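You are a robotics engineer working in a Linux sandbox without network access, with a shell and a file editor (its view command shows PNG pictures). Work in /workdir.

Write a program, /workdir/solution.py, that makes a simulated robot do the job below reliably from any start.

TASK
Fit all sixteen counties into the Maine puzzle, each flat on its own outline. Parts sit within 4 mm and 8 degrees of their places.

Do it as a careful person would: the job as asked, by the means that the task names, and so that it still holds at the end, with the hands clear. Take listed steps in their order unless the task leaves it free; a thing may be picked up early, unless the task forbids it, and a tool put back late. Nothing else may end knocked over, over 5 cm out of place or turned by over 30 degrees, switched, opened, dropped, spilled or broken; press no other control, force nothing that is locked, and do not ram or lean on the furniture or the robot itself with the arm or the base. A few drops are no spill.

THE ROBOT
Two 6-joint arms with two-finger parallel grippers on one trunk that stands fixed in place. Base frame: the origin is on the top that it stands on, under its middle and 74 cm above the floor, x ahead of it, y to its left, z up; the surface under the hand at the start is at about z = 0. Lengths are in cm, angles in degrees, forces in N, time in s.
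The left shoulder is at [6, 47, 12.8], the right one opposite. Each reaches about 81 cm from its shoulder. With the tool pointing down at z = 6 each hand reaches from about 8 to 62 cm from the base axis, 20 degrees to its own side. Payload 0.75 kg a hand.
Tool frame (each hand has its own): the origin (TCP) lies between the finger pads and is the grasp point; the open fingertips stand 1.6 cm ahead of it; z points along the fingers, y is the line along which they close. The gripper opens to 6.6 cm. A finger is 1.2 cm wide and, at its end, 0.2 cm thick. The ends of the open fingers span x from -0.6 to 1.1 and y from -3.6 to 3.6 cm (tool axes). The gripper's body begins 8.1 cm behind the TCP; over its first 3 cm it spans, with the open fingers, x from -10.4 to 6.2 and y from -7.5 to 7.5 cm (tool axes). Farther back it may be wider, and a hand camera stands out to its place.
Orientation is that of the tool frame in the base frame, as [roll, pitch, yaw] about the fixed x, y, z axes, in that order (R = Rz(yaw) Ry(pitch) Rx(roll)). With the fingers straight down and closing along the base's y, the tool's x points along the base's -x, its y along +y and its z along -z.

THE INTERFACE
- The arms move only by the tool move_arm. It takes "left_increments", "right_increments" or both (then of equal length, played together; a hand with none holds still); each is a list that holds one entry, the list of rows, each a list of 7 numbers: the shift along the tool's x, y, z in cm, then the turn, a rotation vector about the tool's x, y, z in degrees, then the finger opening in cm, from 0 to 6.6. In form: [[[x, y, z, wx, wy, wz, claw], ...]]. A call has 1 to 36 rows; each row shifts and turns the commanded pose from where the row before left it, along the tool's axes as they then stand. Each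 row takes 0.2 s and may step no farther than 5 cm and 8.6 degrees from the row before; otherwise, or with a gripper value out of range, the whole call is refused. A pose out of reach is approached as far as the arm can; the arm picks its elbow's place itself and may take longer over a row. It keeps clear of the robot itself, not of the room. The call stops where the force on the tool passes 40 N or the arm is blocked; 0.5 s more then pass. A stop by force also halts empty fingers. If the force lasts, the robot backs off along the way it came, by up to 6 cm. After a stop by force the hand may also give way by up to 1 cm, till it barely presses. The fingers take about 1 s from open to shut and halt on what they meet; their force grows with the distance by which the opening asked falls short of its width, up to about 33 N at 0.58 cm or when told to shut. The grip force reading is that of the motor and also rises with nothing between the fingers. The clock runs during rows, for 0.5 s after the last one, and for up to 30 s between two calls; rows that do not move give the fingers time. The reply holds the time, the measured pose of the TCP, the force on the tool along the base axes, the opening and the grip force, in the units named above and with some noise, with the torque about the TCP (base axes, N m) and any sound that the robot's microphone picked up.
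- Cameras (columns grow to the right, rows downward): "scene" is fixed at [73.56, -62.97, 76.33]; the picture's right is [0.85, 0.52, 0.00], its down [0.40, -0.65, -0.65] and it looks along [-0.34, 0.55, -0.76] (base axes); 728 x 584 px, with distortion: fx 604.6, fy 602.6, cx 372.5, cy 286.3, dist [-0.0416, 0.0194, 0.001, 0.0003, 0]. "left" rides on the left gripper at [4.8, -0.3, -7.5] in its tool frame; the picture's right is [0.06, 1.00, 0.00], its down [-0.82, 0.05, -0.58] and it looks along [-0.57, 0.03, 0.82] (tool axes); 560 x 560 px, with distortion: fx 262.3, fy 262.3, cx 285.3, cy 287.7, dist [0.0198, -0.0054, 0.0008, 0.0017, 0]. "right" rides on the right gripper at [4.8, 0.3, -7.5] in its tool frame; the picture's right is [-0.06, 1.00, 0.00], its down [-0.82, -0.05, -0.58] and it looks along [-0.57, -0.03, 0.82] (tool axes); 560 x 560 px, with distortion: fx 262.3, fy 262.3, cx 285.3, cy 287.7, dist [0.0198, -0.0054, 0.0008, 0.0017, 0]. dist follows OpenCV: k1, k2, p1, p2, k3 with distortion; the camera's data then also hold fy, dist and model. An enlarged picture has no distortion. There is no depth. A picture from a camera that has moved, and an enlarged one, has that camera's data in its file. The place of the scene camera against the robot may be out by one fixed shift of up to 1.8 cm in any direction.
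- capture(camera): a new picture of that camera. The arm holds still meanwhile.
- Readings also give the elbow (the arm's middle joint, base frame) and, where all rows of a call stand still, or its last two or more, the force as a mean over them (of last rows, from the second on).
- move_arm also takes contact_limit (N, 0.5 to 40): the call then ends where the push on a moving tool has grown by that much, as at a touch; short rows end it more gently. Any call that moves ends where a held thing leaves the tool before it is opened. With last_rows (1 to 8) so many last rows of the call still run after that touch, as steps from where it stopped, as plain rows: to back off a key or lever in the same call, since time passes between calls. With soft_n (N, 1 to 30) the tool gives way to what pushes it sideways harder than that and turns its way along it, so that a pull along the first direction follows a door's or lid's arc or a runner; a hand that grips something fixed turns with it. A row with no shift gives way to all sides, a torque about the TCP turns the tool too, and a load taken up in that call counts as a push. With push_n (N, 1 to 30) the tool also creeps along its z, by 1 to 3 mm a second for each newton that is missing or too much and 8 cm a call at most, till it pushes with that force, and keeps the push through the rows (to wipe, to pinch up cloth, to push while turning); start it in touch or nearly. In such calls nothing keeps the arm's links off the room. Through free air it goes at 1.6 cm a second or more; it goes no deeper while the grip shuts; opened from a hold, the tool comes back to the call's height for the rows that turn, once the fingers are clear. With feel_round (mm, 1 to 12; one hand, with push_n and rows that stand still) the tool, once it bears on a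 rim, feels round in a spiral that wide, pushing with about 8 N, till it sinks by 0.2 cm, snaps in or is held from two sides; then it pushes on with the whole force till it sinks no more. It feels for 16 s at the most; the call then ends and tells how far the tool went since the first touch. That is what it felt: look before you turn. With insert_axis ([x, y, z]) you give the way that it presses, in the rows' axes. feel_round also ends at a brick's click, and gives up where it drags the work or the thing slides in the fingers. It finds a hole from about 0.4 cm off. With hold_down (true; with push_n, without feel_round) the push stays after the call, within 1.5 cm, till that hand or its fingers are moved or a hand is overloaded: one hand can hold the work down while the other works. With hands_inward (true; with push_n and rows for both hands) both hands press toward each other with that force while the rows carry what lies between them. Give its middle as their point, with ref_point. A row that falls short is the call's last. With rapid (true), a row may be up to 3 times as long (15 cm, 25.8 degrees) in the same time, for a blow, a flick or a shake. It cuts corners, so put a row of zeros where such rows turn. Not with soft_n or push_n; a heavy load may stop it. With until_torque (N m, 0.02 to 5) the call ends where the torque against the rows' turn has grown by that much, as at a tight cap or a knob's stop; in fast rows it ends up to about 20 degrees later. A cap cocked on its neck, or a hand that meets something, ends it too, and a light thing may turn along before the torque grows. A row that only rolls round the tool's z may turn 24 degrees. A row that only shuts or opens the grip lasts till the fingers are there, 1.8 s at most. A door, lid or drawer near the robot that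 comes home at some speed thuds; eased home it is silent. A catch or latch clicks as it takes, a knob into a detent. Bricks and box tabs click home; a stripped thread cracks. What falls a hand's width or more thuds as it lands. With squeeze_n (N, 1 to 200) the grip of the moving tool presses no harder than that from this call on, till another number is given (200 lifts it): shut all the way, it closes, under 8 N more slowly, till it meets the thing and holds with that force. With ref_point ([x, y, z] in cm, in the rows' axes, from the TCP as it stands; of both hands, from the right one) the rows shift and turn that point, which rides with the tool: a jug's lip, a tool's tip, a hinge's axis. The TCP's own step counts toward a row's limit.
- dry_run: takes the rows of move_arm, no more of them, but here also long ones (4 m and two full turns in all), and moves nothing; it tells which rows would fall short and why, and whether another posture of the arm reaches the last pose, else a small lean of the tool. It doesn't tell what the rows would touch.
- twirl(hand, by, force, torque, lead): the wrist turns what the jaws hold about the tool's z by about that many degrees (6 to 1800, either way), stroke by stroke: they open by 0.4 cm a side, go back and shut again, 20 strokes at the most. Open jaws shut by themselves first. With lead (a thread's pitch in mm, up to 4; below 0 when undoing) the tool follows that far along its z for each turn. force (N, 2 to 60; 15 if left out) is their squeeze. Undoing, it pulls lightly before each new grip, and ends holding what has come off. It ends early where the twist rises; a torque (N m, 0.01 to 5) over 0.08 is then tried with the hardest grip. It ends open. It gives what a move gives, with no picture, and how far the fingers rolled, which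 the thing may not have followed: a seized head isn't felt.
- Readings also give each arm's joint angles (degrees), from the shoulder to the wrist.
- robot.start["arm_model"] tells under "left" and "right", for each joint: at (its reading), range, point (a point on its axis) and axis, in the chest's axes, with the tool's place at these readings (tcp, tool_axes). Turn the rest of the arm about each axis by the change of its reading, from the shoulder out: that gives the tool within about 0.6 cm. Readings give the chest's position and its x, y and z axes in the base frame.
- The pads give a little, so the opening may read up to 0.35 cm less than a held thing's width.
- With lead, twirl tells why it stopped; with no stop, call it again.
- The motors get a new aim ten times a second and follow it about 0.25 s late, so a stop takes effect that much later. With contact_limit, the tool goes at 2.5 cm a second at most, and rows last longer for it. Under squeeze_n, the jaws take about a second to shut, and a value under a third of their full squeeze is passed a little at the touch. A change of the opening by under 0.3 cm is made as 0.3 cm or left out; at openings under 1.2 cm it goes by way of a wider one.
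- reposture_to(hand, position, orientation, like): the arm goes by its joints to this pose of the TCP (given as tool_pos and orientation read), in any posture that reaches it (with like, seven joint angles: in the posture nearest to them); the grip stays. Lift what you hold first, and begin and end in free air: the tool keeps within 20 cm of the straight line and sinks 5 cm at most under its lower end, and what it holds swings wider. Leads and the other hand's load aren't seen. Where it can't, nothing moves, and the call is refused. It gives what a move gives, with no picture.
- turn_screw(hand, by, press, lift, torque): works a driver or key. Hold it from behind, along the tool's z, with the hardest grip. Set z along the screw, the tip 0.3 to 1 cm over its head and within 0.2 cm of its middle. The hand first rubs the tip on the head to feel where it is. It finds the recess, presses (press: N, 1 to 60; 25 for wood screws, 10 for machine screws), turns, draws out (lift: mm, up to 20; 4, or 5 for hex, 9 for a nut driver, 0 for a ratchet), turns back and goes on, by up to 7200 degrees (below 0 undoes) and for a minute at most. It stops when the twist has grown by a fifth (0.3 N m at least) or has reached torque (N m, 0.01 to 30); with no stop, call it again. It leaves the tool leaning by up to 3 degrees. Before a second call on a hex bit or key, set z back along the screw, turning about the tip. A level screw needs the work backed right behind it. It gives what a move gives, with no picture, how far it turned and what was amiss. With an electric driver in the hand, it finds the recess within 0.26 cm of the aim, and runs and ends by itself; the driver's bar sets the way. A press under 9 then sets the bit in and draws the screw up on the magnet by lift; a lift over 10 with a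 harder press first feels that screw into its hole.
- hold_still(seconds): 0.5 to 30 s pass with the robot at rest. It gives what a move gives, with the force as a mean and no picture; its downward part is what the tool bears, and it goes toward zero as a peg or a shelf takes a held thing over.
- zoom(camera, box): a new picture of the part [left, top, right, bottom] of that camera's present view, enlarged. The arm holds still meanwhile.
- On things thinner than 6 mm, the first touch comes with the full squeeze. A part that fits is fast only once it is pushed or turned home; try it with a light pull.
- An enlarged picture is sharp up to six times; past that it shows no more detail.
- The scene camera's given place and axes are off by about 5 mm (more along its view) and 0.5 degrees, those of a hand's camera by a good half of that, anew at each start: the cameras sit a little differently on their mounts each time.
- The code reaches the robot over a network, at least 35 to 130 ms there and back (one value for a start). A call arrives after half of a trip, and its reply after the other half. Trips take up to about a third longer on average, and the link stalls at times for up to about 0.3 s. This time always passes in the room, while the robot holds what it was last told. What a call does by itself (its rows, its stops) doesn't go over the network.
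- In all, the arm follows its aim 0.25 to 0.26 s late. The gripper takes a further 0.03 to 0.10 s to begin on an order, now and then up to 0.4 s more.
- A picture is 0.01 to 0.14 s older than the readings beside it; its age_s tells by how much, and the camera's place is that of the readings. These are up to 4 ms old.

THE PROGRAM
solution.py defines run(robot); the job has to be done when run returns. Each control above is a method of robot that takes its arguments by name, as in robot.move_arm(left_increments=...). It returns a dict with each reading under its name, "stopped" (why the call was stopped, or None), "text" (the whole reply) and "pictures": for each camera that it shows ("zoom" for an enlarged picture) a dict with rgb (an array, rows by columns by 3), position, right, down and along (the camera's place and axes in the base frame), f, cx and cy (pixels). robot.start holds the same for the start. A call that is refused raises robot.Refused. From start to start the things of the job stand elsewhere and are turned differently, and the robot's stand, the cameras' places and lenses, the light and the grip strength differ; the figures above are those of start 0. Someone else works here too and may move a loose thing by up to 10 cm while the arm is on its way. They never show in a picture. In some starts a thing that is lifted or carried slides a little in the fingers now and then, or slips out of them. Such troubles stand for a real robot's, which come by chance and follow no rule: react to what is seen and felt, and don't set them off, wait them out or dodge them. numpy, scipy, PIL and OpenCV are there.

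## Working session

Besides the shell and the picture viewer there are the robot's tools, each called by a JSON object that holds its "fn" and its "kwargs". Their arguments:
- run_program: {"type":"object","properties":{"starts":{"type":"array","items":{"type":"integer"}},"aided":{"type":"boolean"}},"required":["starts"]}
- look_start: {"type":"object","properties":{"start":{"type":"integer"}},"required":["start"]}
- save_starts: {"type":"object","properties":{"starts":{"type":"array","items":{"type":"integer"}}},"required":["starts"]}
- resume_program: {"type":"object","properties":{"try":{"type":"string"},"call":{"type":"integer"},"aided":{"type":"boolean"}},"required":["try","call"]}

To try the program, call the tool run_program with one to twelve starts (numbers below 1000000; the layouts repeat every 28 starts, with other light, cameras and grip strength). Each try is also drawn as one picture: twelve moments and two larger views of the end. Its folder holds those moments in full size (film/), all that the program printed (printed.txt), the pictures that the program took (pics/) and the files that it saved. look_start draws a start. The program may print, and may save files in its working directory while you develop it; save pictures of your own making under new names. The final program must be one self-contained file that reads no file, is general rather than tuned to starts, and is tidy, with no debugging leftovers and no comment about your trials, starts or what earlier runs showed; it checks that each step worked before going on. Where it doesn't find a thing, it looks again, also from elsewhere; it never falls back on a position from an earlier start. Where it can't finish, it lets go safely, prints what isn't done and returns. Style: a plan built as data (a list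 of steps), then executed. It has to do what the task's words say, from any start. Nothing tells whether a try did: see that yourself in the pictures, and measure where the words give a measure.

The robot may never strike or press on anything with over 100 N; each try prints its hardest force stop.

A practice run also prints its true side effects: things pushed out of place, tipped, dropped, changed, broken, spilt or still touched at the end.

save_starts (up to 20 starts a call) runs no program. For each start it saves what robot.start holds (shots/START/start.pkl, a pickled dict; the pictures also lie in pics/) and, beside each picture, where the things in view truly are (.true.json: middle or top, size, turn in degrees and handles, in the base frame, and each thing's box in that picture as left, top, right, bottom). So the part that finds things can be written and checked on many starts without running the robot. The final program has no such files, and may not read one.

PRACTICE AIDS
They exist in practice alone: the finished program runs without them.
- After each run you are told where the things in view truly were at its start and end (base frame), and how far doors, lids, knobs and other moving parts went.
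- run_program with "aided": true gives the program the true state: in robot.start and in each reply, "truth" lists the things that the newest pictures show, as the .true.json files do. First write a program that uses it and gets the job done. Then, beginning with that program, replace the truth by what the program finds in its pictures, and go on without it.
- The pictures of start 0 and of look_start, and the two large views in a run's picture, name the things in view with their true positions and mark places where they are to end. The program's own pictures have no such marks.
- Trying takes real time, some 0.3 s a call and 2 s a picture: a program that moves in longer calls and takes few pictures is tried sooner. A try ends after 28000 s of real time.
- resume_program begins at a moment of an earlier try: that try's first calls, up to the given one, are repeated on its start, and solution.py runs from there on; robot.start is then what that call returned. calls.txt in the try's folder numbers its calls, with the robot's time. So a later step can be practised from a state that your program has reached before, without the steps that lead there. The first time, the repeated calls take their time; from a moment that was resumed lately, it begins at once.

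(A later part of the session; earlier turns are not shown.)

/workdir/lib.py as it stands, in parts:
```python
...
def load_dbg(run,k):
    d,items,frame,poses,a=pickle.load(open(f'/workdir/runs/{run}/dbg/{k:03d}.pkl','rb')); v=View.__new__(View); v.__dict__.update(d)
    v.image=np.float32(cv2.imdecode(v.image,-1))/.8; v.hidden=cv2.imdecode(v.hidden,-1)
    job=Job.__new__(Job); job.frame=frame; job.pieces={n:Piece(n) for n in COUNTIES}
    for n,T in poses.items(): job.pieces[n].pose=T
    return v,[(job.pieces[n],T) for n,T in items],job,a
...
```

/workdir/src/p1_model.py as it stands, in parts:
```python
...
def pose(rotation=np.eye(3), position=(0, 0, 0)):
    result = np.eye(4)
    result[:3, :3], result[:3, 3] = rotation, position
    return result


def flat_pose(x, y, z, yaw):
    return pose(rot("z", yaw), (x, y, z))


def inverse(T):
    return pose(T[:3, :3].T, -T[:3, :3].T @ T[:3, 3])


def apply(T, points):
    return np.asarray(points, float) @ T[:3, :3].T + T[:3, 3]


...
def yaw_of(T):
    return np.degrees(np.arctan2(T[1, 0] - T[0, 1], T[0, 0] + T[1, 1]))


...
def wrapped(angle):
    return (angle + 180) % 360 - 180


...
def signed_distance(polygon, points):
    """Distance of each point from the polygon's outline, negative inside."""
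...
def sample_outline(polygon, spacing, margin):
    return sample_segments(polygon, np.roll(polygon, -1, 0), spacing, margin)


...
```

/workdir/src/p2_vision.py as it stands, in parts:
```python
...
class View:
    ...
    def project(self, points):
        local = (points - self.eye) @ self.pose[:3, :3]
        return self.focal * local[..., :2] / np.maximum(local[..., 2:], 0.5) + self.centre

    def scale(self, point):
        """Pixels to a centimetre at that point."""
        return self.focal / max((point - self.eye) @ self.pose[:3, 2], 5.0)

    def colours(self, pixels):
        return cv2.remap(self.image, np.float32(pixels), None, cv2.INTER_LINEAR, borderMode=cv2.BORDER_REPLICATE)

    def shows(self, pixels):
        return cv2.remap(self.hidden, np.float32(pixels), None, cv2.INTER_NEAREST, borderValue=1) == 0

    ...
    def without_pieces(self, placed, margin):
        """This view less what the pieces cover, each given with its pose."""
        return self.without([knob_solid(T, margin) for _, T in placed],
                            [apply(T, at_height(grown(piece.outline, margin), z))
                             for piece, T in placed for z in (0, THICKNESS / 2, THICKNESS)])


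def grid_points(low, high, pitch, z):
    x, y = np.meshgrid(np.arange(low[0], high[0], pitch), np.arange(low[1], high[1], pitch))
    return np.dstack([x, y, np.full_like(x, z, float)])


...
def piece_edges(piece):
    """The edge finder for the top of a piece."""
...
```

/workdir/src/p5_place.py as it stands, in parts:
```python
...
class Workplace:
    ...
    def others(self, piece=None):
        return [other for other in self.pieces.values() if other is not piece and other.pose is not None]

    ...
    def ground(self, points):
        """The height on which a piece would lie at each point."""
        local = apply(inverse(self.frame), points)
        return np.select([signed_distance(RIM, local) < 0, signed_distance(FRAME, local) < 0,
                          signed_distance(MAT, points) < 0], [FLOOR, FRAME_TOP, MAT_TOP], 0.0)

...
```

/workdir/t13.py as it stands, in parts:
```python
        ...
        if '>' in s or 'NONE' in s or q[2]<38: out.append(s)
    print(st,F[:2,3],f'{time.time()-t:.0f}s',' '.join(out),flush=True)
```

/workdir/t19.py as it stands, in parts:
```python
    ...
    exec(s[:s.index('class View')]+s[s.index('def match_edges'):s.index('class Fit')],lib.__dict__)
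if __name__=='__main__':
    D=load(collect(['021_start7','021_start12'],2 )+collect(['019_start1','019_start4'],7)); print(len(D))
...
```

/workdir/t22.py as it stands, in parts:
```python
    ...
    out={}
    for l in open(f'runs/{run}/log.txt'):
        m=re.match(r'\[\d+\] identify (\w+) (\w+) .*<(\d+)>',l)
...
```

```bash
cd /workdir && cat > t23.py <<'EOF'
# collects views with true piece poses (by colour-blind edge search), rebalanced
from lib import *
import lib,sys,re
def edge_map(view,cells,pitch):
    px=view.project(cells); mid=cells[cells.shape[0]//2,cells.shape[1]//2]
    soft=copy.copy(view); soft.image=cv2.GaussianBlur(view.image,(0,0),max(.3,.5*pitch*view.scale(mid)))
    level=np.log(soft.colours(px)+40)
    gx,gy=(cv2.Sobel(level,-1,*d)/4 for d in ((1,0),(0,1)))
    ok=cv2.erode(np.uint8(view.shows(px)),np.ones((3,3)))
    return np.float32(np.dstack([(gx*gx-gy*gy).sum(2),2*(gx*gy).sum(2)])*(ok/((gx*gx+gy*gy).sum(2)+.08**2))[...,None])
def spot2(view,piece,around,count=4):
    pitch=max(piece.radius/28,.08); half=int(piece.radius/pitch)+2; m=piece.radius+3
    cells=grid_points(around[:2]-m,around[:2]+m,pitch,around[2]+THICKNESS); E=edge_map(view,cells,pitch)
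    pts,dirs=sample_outline(piece.outline,pitch/2,.1); found=[]
    for yaw in range(0,360,4):
        R=rot('z',yaw)[:2,:2]; c,r=np.int32(np.round(pts@R.T/pitch)+half).T; d=dirs@R.T
        t=np.zeros((2*half+1,2*half+1,2),np.float32); np.add.at(t,(r,c),np.c_[d[:,1]**2-d[:,0]**2,-2*d[:,0]*d[:,1]]/len(pts))
        _,s,_,(c,r)=cv2.minMaxLoc(cv2.matchTemplate(E,t,cv2.TM_CCORR)); found.append((s,flat_pose(*cells[r+half,c+half,:2],around[2],yaw)))
    out=[]
    for s,T in sorted(found,key=lambda x:-x[0]):
        if len(out)<count and all(np.linalg.norm(T[:2,3]-o[:2,3])>1 or abs(wrapped(yaw_of(T)-yaw_of(o)))>15 for _,o in out): out.append((s,T))
    return out
def mat_cast(v,job,it):
    v=v.without_pieces([(p,p.pose) for p in job.others()]+it,1.0)
    P=grid_points(-MAT_HALF+1,MAT_HALF-1,.5,MAT_TOP).reshape(-1,3); P=P[(signed_distance(FRAME,apply(inverse(job.frame),P))>2)&((P-v.eye)@v.pose[:3,2]>3)]
    if not len(P): return None
    px=v.project(P)[None]; c=v.colours(px)[v.shows(px)]
    return np.median(c,0)/np.median(c,0)[1] if len(c)>40 else None
if __name__=='__main__':
  gate=lib.paint_likeness; lib.paint_likeness=lambda rgb,c,f=1:np.ones(np.shape(rgb)[:-1])
  for run in sys.argv[1:]:
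    items=[]; cast={}; seen=set(); t=time.time(); last=None
    for l in open(f'runs/{run}/log.txt'):
        m=re.match(r'\[(\d+)\] identify (\w+) (\w+) (None|\((\d+), ([\d.]+)).*<(\d+)>',l)
        if not m or m[1]==last: continue
        last=m[1]
        v,it,job,a=load_dbg(run,int(m[7])); c=mat_cast(v,job,it)
        if c is not None: cast.setdefault(m[3],[]).append(c)
        ray=v.pose[:3,:3]@np.r_[(v.size/2-v.centre)/v.focal,1]; p=job.pieces[m[2]]
        around=v.eye+ray*(.6-v.eye[2])/ray[2]
        if p.pose is not None and np.linalg.norm(p.pose[:2,3]-around[:2])<p.radius+3: around=p.pose[:3,3].copy()
        around[2]=job.ground(around)
        key=(m[2],m[3],*np.round(around[:2]/4))
        if key in seen: continue
        seen.add(key); old=float(m[6] or 0)
        H=spot2(v,p,around); F=[Fit(piece_edges(p),[v],T,(5,5,10,1,1,.3),(.5,.35,.25)+FINE) for s,T in H]
        b=int(np.argmax([f.share*(f.count>20) for f in F])); f=F[b]
        items.append((int(m[7]),p.name,m[3],f.pose,f.share,f.count,old,H[b][0],b,around))
    pickle.dump((items,{k:np.median(x,0) for k,x in cast.items()}),open(f'/tmp/id_{run}.pkl','wb'))
    print(run,len(items),f'{time.time()-t:.0f}s','lost:',[(i[0],i[1][:4],round(i[4],2),i[6]) for i in items if i[6]>.74 and i[4]<.85],'gained:',[(i[0],i[1][:4],i[2][0],round(i[4],2),i[5],round(i[7],2)) for i in items if i[6]<=.74 and i[4]>.7],'rank>0',sum(i[8]>0 and i[4]>.8 for i in items),flush=True)
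EOF
export OMP_NUM_THREADS=1; time (python t23.py 022_start{26,1000,1001,1002,1004} 021_start7 > /tmp/a.txt 2>&1 & python t23.py 022_start{1005,1006,1007,1008} 021_start12 > /tmp/b.txt 2>&1; wait); cat /tmp/a.txt /tmp/b.txt | tr -d "'"
```

```text
022_start26 44 11s lost: [] gained: [(17, York, l, 1.0, 69, 0.63), (95, Peno, l, 1.0, 180, 0.6), (130, Wald, l, 1.0, 85, 0.81), (145, Knox, l, 1.0, 77, 0.98), (160, Linc, l, 1.0, 87, 0.87), (285, Pisc, l, 0.89, 134, 0.64)] rank>0 1
022_start1000 36 8s lost: [] gained: [] rank>0 0
022_start1001 49 11s lost: [(21, York, 0.83, 0.85)] gained: [(67, Wash, r, 0.95, 156, 0.62)] rank>0 0
022_start1002 36 7s lost: [(69, Wash, 0.13, 1.0)] gained: [] rank>0 0
022_start1004 32 7s lost: [] gained: [] rank>0 0
021_start7 35 8s lost: [] gained: [(35, York, l, 1.0, 103, 0.97), (180, Linc, l, 1.0, 65, 0.66)] rank>0 1
022_start1005 63 18s lost: [] gained: [(4, Peno, s, 1.0, 249, 0.87), (21, York, l, 0.99, 81, 0.76), (77, Wash, l, 0.87, 111, 0.54), (103, Peno, l, 1.0, 174, 0.6), (154, Wald, l, 1.0, 74, 0.75), (406, Wald, l, 0.76, 41, 0.41)] rank>0 2
022_start1006 35 8s lost: [] gained: [] rank>0 0
022_start1007 37 8s lost: [] gained: [] rank>0 0
022_start1008 65 19s lost: [(19, Saga, 0.84, 0.84)] gained: [(12, Kenn, s, 0.89, 83, 0.57)] rank>0 1
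021_start12 34 8s lost: [(6, Oxfo, 0.56, 0.94)] gained: [] rank>0 0
real	1m1.260s
user	1m46.402s
sys	0m0.615s
```

```bash
cd /workdir && ls && wc -l src/*.py && cat src/p1_model.py | cut -c1-220
```

```text
G.npy
__pycache__
allv.pkl
ba.py
ba2.py
chk.py
cols.pkl
dev.py
dev_solution.py
digest.py
ed.py
kin1.py
kin2.py
kin3.py
kin_006_start12_left.pkl
kin_006_start12_right.pkl
kin_006_start4_left.pkl
kin_006_start4_right.pkl
lag1.py
lib.py
model0.py
model1.py
pics
plot.py
rec.py
rect.py
runs
shots
show.py
show2.py
snap.py
solution.py
src
src_v1
src_v2
start0
t1.py
t10.py
t11.py
t12.py
t13.py
t14.py
t15.py
t16.py
t17.py
t18.py
t19.py
t2.py
t20.py
t21.py
t22.py
t23.py
t3.py
t4.py
t5.py
t6.py
t7.py
t8.py
t9.py
tips.py
view
views.pkl
views2.pkl
views3.pkl
  218 src/p1_model.py
  319 src/p2_vision.py
  342 src/p3_arm.py
   67 src/p4_plan.py
  251 src/p5_place.py
  251 src/p6_job.py
 1448 total
"""Fits the sixteen counties into the Maine puzzle.

Poses are 4x4 matrices. The world's origin lies on the table under the middle of the frame as it is first seen,
x points to the map's east, y to its north, z up. Lengths are in cm, angles in degrees.
"""
import contextlib
import copy
import functools
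import itertools

import cv2
import numpy as np
from scipy.ndimage import gaussian_filter1d
from scipy.optimize import least_squares
from scipy.spatial import ConvexHull
from scipy.spatial.transform import Rotation

# ---------------------------------------------------------------------------------------------- geometry

UP = np.array([0.0, 0.0, 1.0])


def rot(axis, degrees):
    c, s = np.cos(np.radians(degrees)), np.sin(np.radians(degrees))
    return np.array({"x": [[1, 0, 0], [0, c, -s], [0, s, c]],
                     "y": [[c, 0, s], [0, 1, 0], [-s, 0, c]],
                     "z": [[c, -s, 0], [s, c, 0], [0, 0, 1]]}[axis], float)


def from_rotvec(vector):
    return cv2.Rodrigues(np.radians(np.asarray(vector, float)))[0]


def to_rotvec(matrix):
    return Rotation.from_matrix(matrix[:3, :3]).as_rotvec(degrees=True)


def pose(rotation=np.eye(3), position=(0, 0, 0)):
    result = np.eye(4)
    result[:3, :3], result[:3, 3] = rotation, position
    return result


def flat_pose(x, y, z, yaw):
    return pose(rot("z", yaw), (x, y, z))


def inverse(T):
    return pose(T[:3, :3].T, -T[:3, :3].T @ T[:3, 3])


def apply(T, points):
    return np.asarray(points, float) @ T[:3, :3].T + T[:3, 3]


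def shifted(T, shift):
    return pose(T[:3, :3], T[:3, 3] + shift)


def lifted(T, height):
    return shifted(T, height * UP)


def stepped(T, step):
    """T turned by step[:3] and shifted by step[3:], both in its own axes."""
    return T @ pose(from_rotvec(step[:3]), step[3:])


def step_between(A, B):
    change = inverse(A) @ B
    return np.r_[to_rotvec(change), change[:3, 3]]


def yaw_of(T):
    return np.degrees(np.arctan2(T[1, 0] - T[0, 1], T[0, 0] + T[1, 1]))


def tilt_of(T):
    return np.degrees(np.arccos(np.clip(T[2, 2], -1, 1)))


def wrapped(angle):
    return (angle + 180) % 360 - 180


def unit(vectors):
    return vectors / (np.linalg.norm(vectors, axis=-1, keepdims=True) + 1e-12)


def at_height(points, z):
    return np.c_[points, np.full(len(points), z, float)]


def box(x, y, z):
    return np.array(list(itertools.product(x, y, z)), float)


def outward_normals(polygon):
    along = unit(np.roll(polygon, -1, 0) - polygon)
    return np.c_[along[:, 1], -along[:, 0]]


def grown(polygon, margin):
    after = outward_normals(polygon)
    before = np.roll(after, 1, 0)
    return polygon + margin * (after + before) / (1 + (after * before).sum(1))[:, None]


def area_and_centroid(polygon):
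    following = np.roll(polygon, -1, 0)
    cross = polygon[:, 0] * following[:, 1] - polygon[:, 1] * following[:, 0]
    return cross.sum() / 2, ((polygon + following) * cross[:, None]).sum(0) / (3 * cross.sum())


def counterclockwise(polygon):
    return polygon if area_and_centroid(polygon)[0] > 0 else polygon[::-1]


def signed_distance(polygon, points):
    """Distance of each point from the polygon's outline, negative inside."""
    side = np.roll(polygon, -1, 0) - polygon
    offset = points[..., None, :2] - polygon
    share = np.clip((offset * side).sum(-1) / (side ** 2).sum(-1), 0, 1)
    distance = np.linalg.norm(offset - share[..., None] * side, axis=-1).min(-1)
    straddles = (offset[..., 1] < 0) != (offset[..., 1] < side[:, 1])
    to_the_left = offset[..., 0] < offset[..., 1] * side[:, 0] / (side[:, 1] + 1e-12)
    return np.where((straddles & to_the_left).sum(-1) % 2 == 1, -distance, distance)


def sample_segments(starts, ends, spacing, margin):
    """Points along the segments, and the direction of the segment at each."""
    points, directions = [], []
    for start, end in zip(starts, ends):
        length = np.linalg.norm(end - start)
        count = max(1, int(round((length - 2 * margin) / spacing)))
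        places = margin + (np.arange(count) + 0.5) / count * (length - 2 * margin)
        points.append(start + places[:, None] * unit(end - start))
        directions.append(np.tile(unit(end - start), (count, 1)))
    return np.vstack(points), np.vstack(directions)


def sample_outline(polygon, spacing, margin):
    return sample_segments(polygon, np.roll(polygon, -1, 0), spacing, margin)


# -------------------------------------------------------------------------------------------- the puzzle

MAT_TOP, FLOOR, FRAME_TOP = 0.6, 1.35, 1.9
MAT_HALF = np.array([44.0, 16.75])
THICKNESS, KNOB_TOP, KNOB_RADIUS = 0.72, 2.6, 0.55

# Corners of the map: the first 31 run round the state, the others lie where counties meet.
CORNERS = 0.095 * np.array([
    [-13, -4, -3, 5, 39, 65, 66, 84, 83, 98, 111, 85, 61, 39, 21, 17, 20, -1, -26, -51, -71, -91, -108, -108,
     -111, -95, -87, -76, -69, -57, -54, -39, 7, 7, 30, 31, 55, 61, 45, 35, 17, -13, -16, 11, 5, -31, -39, -19,
     -53, -61, -73, -89, -78, -57, -49, -28, -21, -6, -81, -55, -91, 57],
    [161, 159, 147, 140, 153, 132, 33, 25, 3, -4, -27, -49, -61, -73, -57, -69, -95, -107, -119, -123, -135,
     -161, -135, -104, 4, 5, 25, 37, 61, 89, 105, 93, 93, 79, 79, 19, 25, 5, -1, -29, -39, -33, -11, -3, 35,
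     -13, 39, -39, -39, -1, 4, -35, -53, -53, -85, -85, -67, -71, -85, -97, -109, -21]]).T
COUNTIES = {
    "Aroostook": ("pink", [30, 0, 1, 2, 3, 4, 5, 6, 36, 35, 34, 33, 32, 31, 29]),
    "Piscataquis": ("teal", [31, 32, 33, 44, 43, 42, 45, 46]),
    "Somerset": ("red", [29, 31, 46, 45, 42, 41, 47, 48, 49, 50, 26, 27, 28]),
    "Penobscot": ("yellow", [33, 34, 35, 36, 37, 38, 39, 40, 41, 42, 43, 44]),
    "Washington": ("orange", [36, 6, 7, 8, 9, 10, 11, 12, 61, 38, 37]),
    "Hancock": ("green", [38, 61, 12, 13, 14, 40, 39]),
    "Waldo": ("pink", [41, 40, 14, 15, 57, 56, 47]),
    "Knox": ("purple", [57, 15, 16, 17]),
    "Lincoln": ("orange", [56, 57, 17, 18, 55]),
    "Sagadahoc": ("green", [54, 55, 18, 19, 59]),
    "Kennebec": ("yellow", [48, 47, 56, 55, 54, 53]),
    "Androscoggin": ("orange", [52, 53, 54, 59, 58]),
    "Cumberland": ("pink", [58, 59, 19, 20, 60]),
    "York": ("yellow", [23, 60, 20, 21, 22]),
    "Oxford": ("green", [24, 25, 51, 52, 58, 60, 23]),
    "Franklin": ("purple", [25, 26, 50, 49, 48, 53, 52, 51]),
}
RIM = grown(counterclockwise(CORNERS[:31]), 0.06)
FRAME = np.array([[-12.5, -16.5], [12.5, -16.5], [12.5, 16.5], [-12.5, 16.5]])
MAT = FRAME / FRAME[2] * MAT_HALF
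BORDERS = np.array(sorted({tuple(sorted(pair)) for _, ring in COUNTIES.values()
                           for pair in zip(ring, ring[1:] + ring[:1]) if max(pair) > 30}))
# The order of fitting, and the shift from its outline at which each county leaves most room for those to come.
LEANINGS = {
    "York": (0.0, -0.12), "Oxford": (-0.07, -0.02), "Cumberland": (-0.11, -0.07), "Aroostook": (0.0, 0.07),
    "Washington": (0.04, -0.06), "Hancock": (0.03, 0.06), "Penobscot": (0.05, 0.0), "Piscataquis": (0.05, 0.13),
    "Somerset": (0.09, 0.15), "Waldo": (0.09, 0.05), "Knox": (0.06, 0.1), "Lincoln": (0.13, 0.0),
    "Sagadahoc": (-0.09, -0.09), "Androscoggin": (-0.1, -0.14), "Kennebec": (0.14, -0.02), "Franklin": (0.0, 0.0),
}


class Setback(Exception):
    """Something did not go as meant, and the step has to start again."""


class Piece:
    """A county. Its own origin lies on its underside, below the knob.

    home and goal are given in the frame's coordinates. pose is where it was last known to be, and found tells
    whether it is still believed to be there.
    """

    def __init__(self, name):
        self.name = name
        self.colour, ring = COUNTIES[name]
        outline = grown(counterclockwise(CORNERS[ring]), -0.045)
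        self.area, knob = area_and_centroid(outline)
        self.outline = outline - knob
        self.radius = np.linalg.norm(self.outline, axis=1).max()
        self.home = flat_pose(*knob, FLOOR, 0)
        self.goal = shifted(self.home, [*LEANINGS[name], 0])
        self.pose, self.found, self.seated = None, False, False

    def surroundings(self, margin, T=None):
        return (self.pose if T is None else T)[:3, 3] + (self.radius + margin) * box((-1, 1), (-1, 1), [0])

    def footprint(self, T=None):
        return apply(self.pose if T is None else T, at_height(self.outline, 0))[:, :2]
```

```bash
cd /workdir && cat src/p2_vision.py
```

```text
# ------------------------------------------------------------------------------------------------ vision

# The range of hue and the range of saturation of each paint.
PAINTS = {"pink": (-42, 12, 0.13, 0.72), "red": (-9, 13, 0.40, 1.1), "orange": (12, 33, 0.42, 1.1),
          "yellow": (38, 66, 0.38, 1.1), "green": (90, 158, 0.20, 1.1), "teal": (155, 188, 0.28, 1.1),
          "purple": (245, 315, 0.15, 1.1), "blue": (175, 225, 0.10, 1.1)}
FINE = (0.18, 0.12, 0.08)
EDGE_PITCH = 0.12


def ramp(value, width):
    return np.clip(value / width + 0.5, 0, 1)


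def paint_likeness(rgb, colour, fading=1.0):
    """How surely each pixel shows that paint, in light or in shade, from 0 to 1."""
    low, high, pale, strong = PAINTS[colour]
    hsv = cv2.cvtColor(np.float32(rgb).reshape(-1, 1, 3), cv2.COLOR_RGB2HSV).reshape(np.shape(rgb))
    hue_margin = (high - low) / 2 - np.abs(wrapped(hsv[..., 0] - (high + low) / 2))
    return (ramp(hue_margin, 4) * ramp(np.minimum(hsv[..., 1] - fading * pale, strong - hsv[..., 1]), 0.06)
            * ramp(hsv[..., 2] - (90 if colour == "blue" else 25), 20))


def painted(colour):
    """A likeness that takes in every face with that paint."""
    return lambda rgb, deep: paint_likeness(rgb, colour)


def same_face(colour):
    """A likeness that keeps to one face with that paint; brightness counts less than tint."""
    def likeness(rgb, deep):
        glare = 20 + 0.3 * deep.max(-1, keepdims=True)
        ratio = np.log((rgb + glare) / (deep + glare))
        brightness = ratio.mean(-1)
        tint = np.linalg.norm(ratio - brightness[..., None], axis=-1)
        return (paint_likeness(deep, colour, 0.6) > 0.3) / (1 + (brightness / 0.25) ** 2 + (tint / 0.12) ** 2)

    return likeness


class View:
    """An undistorted picture and the pose of its camera (x right, y down, z along the view)."""

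    def __init__(self, picture, camera_pose, gains):
        self.image = np.float32(picture["rgb"]) * np.float32(gains)
        self.focal, self.centre = picture["f"], np.array([picture["cx"], picture["cy"]])
        self.pose = camera_pose
        self.size = np.array(self.image.shape[1::-1])
        self.hidden = np.zeros(self.image.shape[:2], np.uint8)

    @property
    def eye(self):
        return self.pose[:3, 3]

    def project(self, points):
        local = (points - self.eye) @ self.pose[:3, :3]
        return self.focal * local[..., :2] / np.maximum(local[..., 2:], 0.5) + self.centre

    def scale(self, point):
        """Pixels to a centimetre at that point."""
        return self.focal / max((point - self.eye) @ self.pose[:3, 2], 5.0)

    def colours(self, pixels):
        return cv2.remap(self.image, np.float32(pixels), None, cv2.INTER_LINEAR, borderMode=cv2.BORDER_REPLICATE)

    def shows(self, pixels):
        return cv2.remap(self.hidden, np.float32(pixels), None, cv2.INTER_NEAREST, borderValue=1) == 0

    def typical_colour(self, points, colour=None):
        """The median colour at the points in view; with a colour, at those that show this paint."""
        pixels = self.project(points)[None]
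        found = self.colours(pixels)[self.shows(pixels)]
        if colour and len(found):
            found = found[paint_likeness(found, colour) > 0.5]
        return np.median(found, 0) if len(found) >= 5 else None

    def without(self, solids=(), plates=()):
        """This view less what the convex solids and the flat polygons cover."""
        view = copy.copy(self)
        view.hidden = self.hidden.copy()
        for shapes, outline_of in ((solids, cv2.convexHull), (plates, np.asarray)):
            for corners in shapes:
                corners = corners[(corners - self.eye) @ self.pose[:3, 2] > 0.5]
                if len(corners) > 2:
                    cv2.fillPoly(view.hidden, [outline_of(np.int32(np.round(self.project(corners))))], 1)
        return view

    def without_pieces(self, placed, margin):
        """This view less what the pieces cover, each given with its pose."""
        return self.without([knob_solid(T, margin) for _, T in placed],
                            [apply(T, at_height(grown(piece.outline, margin), z))
                             for piece, T in placed for z in (0, THICKNESS / 2, THICKNESS)])


def grid_points(low, high, pitch, z):
    x, y = np.meshgrid(np.arange(low[0], high[0], pitch), np.arange(low[1], high[1], pitch))
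    return np.dstack([x, y, np.full_like(x, z, float)])


def knob_solid(T, margin=0.08):
    ring = np.array([rot("z", angle)[:2, 0] for angle in range(0, 360, 45)]) * (KNOB_RADIUS + margin)
    return apply(T, np.vstack([at_height(ring, THICKNESS), at_height(ring, KNOB_TOP + margin)]))


def match_edges(view, T, points, directions, reach, likeness):
    """Seeks each edge point of the thing at T within reach of where the picture should show it.

    The thing lies to the left of the directions, and likeness tells its colour from what is beside it, given the
    colour a little way inside; without a likeness the edge is a printed line. Returns the points that were found,
    their pixels, the edge's normals there, and how many points were in view.
    """
    world = apply(T, points)
    pixels = view.project(world)
    if len(points) == 0 or not view.shows(pixels[None]).any():
        return np.zeros((0, 3)), np.zeros((0, 2)), np.zeros((0, 2)), 0
    seen = view.shows(pixels[None])[0]
    points, directions, world, pixels = points[seen], directions[seen], world[seen], pixels[seen]
    along = unit(view.project(world + 0.01 * directions @ T[:3, :3].T) - pixels)
    normals = np.c_[-along[:, 1], along[:, 0]]
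    span = max(2.5, reach * view.scale(np.median(world, 0)))
    pitch = max(0.5, span / 14)
    count = int(span / pitch) + 7
    offsets = np.arange(-count, count + 1) * pitch
    scan = pixels[:, None] + offsets[:, None] * normals[:, None]
    profile = np.mean([view.colours(scan + side * along[:, None]) for side in (-1.5, 0, 1.5)], 0)
    inner, outer = np.roll(profile, 5, 1), np.roll(profile, -5, 1)
    if likeness:
        sharpness = np.linalg.norm(gaussian_filter1d(profile, 1.5, axis=1, order=1), axis=2)
        deep = np.median(profile[:, :5], 1)[:, None]
        inside = likeness(inner, deep)
        contrast = np.clip(inside - likeness(outer, deep), 0, 1) * (inside > 0.35)
        score = np.minimum(sharpness / 6, 1 + sharpness / 60) * contrast
    else:
        brightness = profile[..., :2].mean(2)
        sharpness = gaussian_filter1d(brightness, 2.0, axis=1, order=2) / (brightness.max(1, keepdims=True) + 10)
        on_wood = np.minimum(inner[..., 0] - inner[..., 2], outer[..., 0] - outer[..., 2]) > 8
        score = sharpness * 60 * on_wood
    peak = (sharpness >= np.roll(sharpness, 1, 1)) & (sharpness > np.roll(sharpness, -1, 1))
    open_view = view.shows(scan)
    open_view &= np.roll(open_view, 4, 1) & np.roll(open_view, -4, 1)
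    score = score * (peak & open_view & (np.abs(offsets) <= span)) / (1 + 0.5 * (offsets / span) ** 2)
    best = np.clip(score.argmax(1), 1, len(offsets) - 2)
    row = np.arange(len(best))
    before, at, after = (sharpness[row, best + k] for k in (-1, 0, 1))
    offset = offsets[best] + 0.5 * pitch * np.clip((before - after) / (before - 2 * at + after - 1e-9), -1, 1)
    found = score[row, best] > 0.15
    return points[found], (pixels + offset[:, None] * normals)[found], normals[found], int(open_view[:, count].sum())


class Fit:
    """Moves a pose until the edges of a thing lie on those in the pictures.

    The spread (three angles, three lengths) tells how far the pose may stray from the guess, about and along the
    axes of the pivot, which is given in the thing's own coordinates. share is the part of the edges in view that
    were met, count their number.
    """

    def __init__(self, edges, views, guess, spread, reaches, pivot=np.eye(4)):
        start = moving = guess @ pivot
        back = inverse(pivot)
        prior = np.diag(1 / np.square(spread))
        for reach in reaches:
            matches = [(view, *found) for view in views for found in edges(view, moving @ back, reach)]
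            tolerance = max(0.015, reach / 5)
            for _ in range(3):
                slopes, misses, pixel = self.linearise(matches, moving, back)
                spreads = np.maximum(tolerance, 0.4 * pixel)
                weights = 0.2 / (spreads ** 2 + misses ** 2)
                self.information = slopes.T @ (slopes * weights[:, None])
                pull = slopes.T @ (weights * misses) + prior @ step_between(start, moving)
                moving = stepped(moving, -np.linalg.solve(self.information + prior, pull))
        self.pose = moving @ back
        self.count = int((np.abs(misses) < np.maximum(0.045, 1.2 * pixel)).sum())
        self.in_view = sum(match[-1] for match in matches)
        self.share = self.count / max(1, self.in_view)

    def good(self, share, count):
        return self.share > share and self.count >= count

    @staticmethod
    def linearise(matches, moving, back):
        """Each edge point's miss in cm, its slopes against a step of the pose, and the size of a pixel there."""
        slopes, misses, pixel = [np.zeros((0, 6))], [np.zeros(0)], [np.zeros(0)]
        for view, points, pixels, normals, _ in matches:
            points = apply(back, points)
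            relative = inverse(view.pose) @ moving
            seen = apply(relative, points)
            depth = np.maximum(seen[:, 2], 0.5)
            ray = seen[:, :2] / depth[:, None]
            gradient = np.c_[normals, -(normals * ray).sum(1)] @ relative[:3, :3]
            slopes.append(np.c_[np.radians(np.cross(points, gradient)), gradient])
            misses.append(((ray - (pixels - view.centre) / view.focal) * normals).sum(1) * depth)
            pixel.append(depth / view.focal)
        return np.vstack(slopes), np.concatenate(misses), np.concatenate(pixel)


def raised(samples, z):
    return at_height(samples[0], z), at_height(samples[1], 0)


FRAME_EDGES = [np.vstack(pair) for pair in zip(raised(sample_outline(RIM[::-1], 0.3, 0.15), FRAME_TOP),
                                               raised(sample_outline(FRAME, 0.6, 0.3), FRAME_TOP))]
PRINTED_LINES = raised(sample_segments(CORNERS[BORDERS[:, 0]], CORNERS[BORDERS[:, 1]], 0.3, 0.15), FLOOR)
BOARD = grid_points(-MAT_HALF + 2, MAT_HALF - 2, 1.0, 0).reshape(-1, 3)
MAT_SPOTS = BOARD[signed_distance(FRAME, BOARD) > 3] + MAT_TOP * UP


def frame_edges(view, T, reach):
    if reach > 0.2:
        return [match_edges(view, T, *FRAME_EDGES, reach, painted("blue"))]
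    return [match_edges(view, T, *FRAME_EDGES, reach, same_face("blue")),
            match_edges(view, T, *PRINTED_LINES, reach, None)]


def locate_camera(views, frame, spread, reaches, edges=frame_edges):
    """Finds the pose of the camera that took the views, by the frame that they show."""
    fit = Fit(edges, views, frame, spread, reaches, pivot=inverse(frame) @ views[0].pose)
    fit.pose = frame @ inverse(fit.pose) @ views[0].pose
    return fit


def spot_frame(view, low, high):
    """The frame's rough pose within that rectangle, by its pattern of blue and wood on grey, and a score."""
    pitch, half = 0.5, 23
    pixels = view.project(grid_points(np.subtract(low, half), np.add(high, half), pitch, FRAME_TOP))
    level = np.log(view.colours(pixels) + 20)
    features = np.dstack([level[..., 2] - level[..., 0], 0.5 * level[..., 1]])
    cells = grid_points((-half, -half), (half + 0.1, half + 0.1), pitch, 0)
    pattern = np.zeros(cells.shape[:2] + (2,), np.float32)
    pattern[signed_distance(FRAME, cells) < 0] = 0.25, 0.25
    pattern[signed_distance(RIM, cells) < 0] = -0.3, 0.25
    counted = np.float32((np.abs(cells[..., 0]) < 16) & (np.abs(cells[..., 1]) < 16.5))
    best = -1.0, None
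    for yaw in range(0, 360, 3):
        turn = cv2.getRotationMatrix2D((half / pitch, half / pitch), -yaw, 1)
        template, mask = (cv2.warpAffine(layer, turn, counted.shape, flags=cv2.INTER_NEAREST)
                          for layer in (pattern, counted))
        scores = np.nan_to_num(cv2.matchTemplate(features, template, cv2.TM_CCOEFF_NORMED, mask=mask), posinf=0)
        _, score, _, place = cv2.minMaxLoc(scores)
        if score > best[0]:
            best = score, flat_pose(*(np.add(low, pitch * np.array(place))), 0, yaw)
    return best[1], best[0]


def piece_edges(piece):
    """The edge finder for the top of a piece."""
    edge = raised(sample_outline(piece.outline, EDGE_PITCH, 0.1), THICKNESS)

    def edges(view, T, reach):
        view = view.without([knob_solid(T, 0.08 + reach / 3)])
        return [match_edges(view, T, *edge, reach, same_face(piece.colour))]

    return edges


def puzzle_edges(pieces, frame):
    """The edge finder for the frame together with the pieces that lie in it."""
    def edges(view, T, reach):
        placed = [(piece, T @ inverse(frame) @ piece.pose) for piece in pieces]
        found = frame_edges(view.without_pieces(placed, 0.1 + reach / 2), T, reach)
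        view = view.without([knob_solid(place, 0.08 + reach / 3) for _, place in placed])
        for piece, place in placed:
            for points, *rest in piece_edges(piece)(view, place, reach):
                found.append((apply(inverse(T) @ place, points), *rest))
        return found

    return edges


def spot_piece(view, piece, low, high, z, pitch, count, turned=180):
    """The likeliest poses of the piece in that rectangle at height z, by the shape of the patches of its colour.

    They lie apart, or are turned against each other by more than turned.
    """
    cells = grid_points(low, high, pitch, z + THICKNESS)
    pixels = view.project(cells)
    shown = view.shows(pixels)
    painted = paint_likeness(view.colours(pixels), piece.colour) * shown
    evidence = np.float32((2 * painted - 1) * shown)
    patches = cv2.morphologyEx(np.uint8(painted > 0.5), cv2.MORPH_OPEN, np.ones((2, 2)))
    _, _, boxes, middles = cv2.connectedComponentsWithStats(patches)
    half = int((piece.radius + 1.5) / pitch)
    found = []
    for (left, top, width, height, area), middle in zip(boxes[1:], middles[1:]):
        if area * pitch ** 2 < 0.25 * piece.area:
            continue
        sight = view.eye - cells[int(middle[1]), int(middle[0])]
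        slant = sight[:2] / max(sight[2], 1.0)
        window = np.pad(evidence, half)[top:top + height + 2 * half, left:left + width + 2 * half]
        for yaw in range(0, 360, 5):
            outline = piece.outline @ rot("z", yaw)[:2, :2].T
            body = np.zeros((2 * half + 1, 2 * half + 1), np.uint8)
            for depth in np.linspace(0, THICKNESS, 4):
                cv2.fillPoly(body, [np.int32(16 * ((outline + depth * slant) / pitch + half))], 1, shift=4)
            ring = cv2.dilate(body, np.ones((3, 3)), iterations=max(2, int(0.3 / pitch))) - body
            band = body - cv2.erode(body, np.ones((3, 3)), iterations=max(2, int(0.4 / pitch)))
            template = np.float32(0.5 * (body / body.sum() + band / band.sum()) - ring / ring.sum())
            knob_end = np.int32(half - slant * (KNOB_TOP - THICKNESS) / pitch)
            cv2.line(template, (half, half), tuple(map(int, knob_end)), 0, max(1, int(2 * KNOB_RADIUS / pitch)))
            scores = cv2.matchTemplate(window, template, cv2.TM_CCORR) / np.abs(template).sum()
            _, score, _, (column, row) = cv2.minMaxLoc(scores)
            found.append((score, flat_pose(*cells[top + row, left + column, :2], z, yaw)))
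    distinct = []
    for score, T in sorted(found, key=lambda item: -item[0]):
        if score > 0.3 and len(distinct) < count and all(
                np.linalg.norm(T[:2, 3] - other[:2, 3]) > 2 or abs(wrapped(yaw_of(T) - yaw_of(other))) > turned
                for other in distinct):
            distinct.append(T)
    return distinct


def recognise(view, piece, around):
    """The best fit of the piece to a patch near that point, or None."""
    margin = piece.radius + 2.5
    fits = [Fit(piece_edges(piece), [view], guess, (5, 5, 10, 1, 1, 0.3), (0.5, 0.35, 0.25) + FINE)
            for guess in spot_piece(view, piece, around[:2] - margin, around[:2] + margin, around[2], 0.1, 4, 25)]
    return max(fits, key=lambda fit: fit.share * (fit.count > 20), default=None)
```

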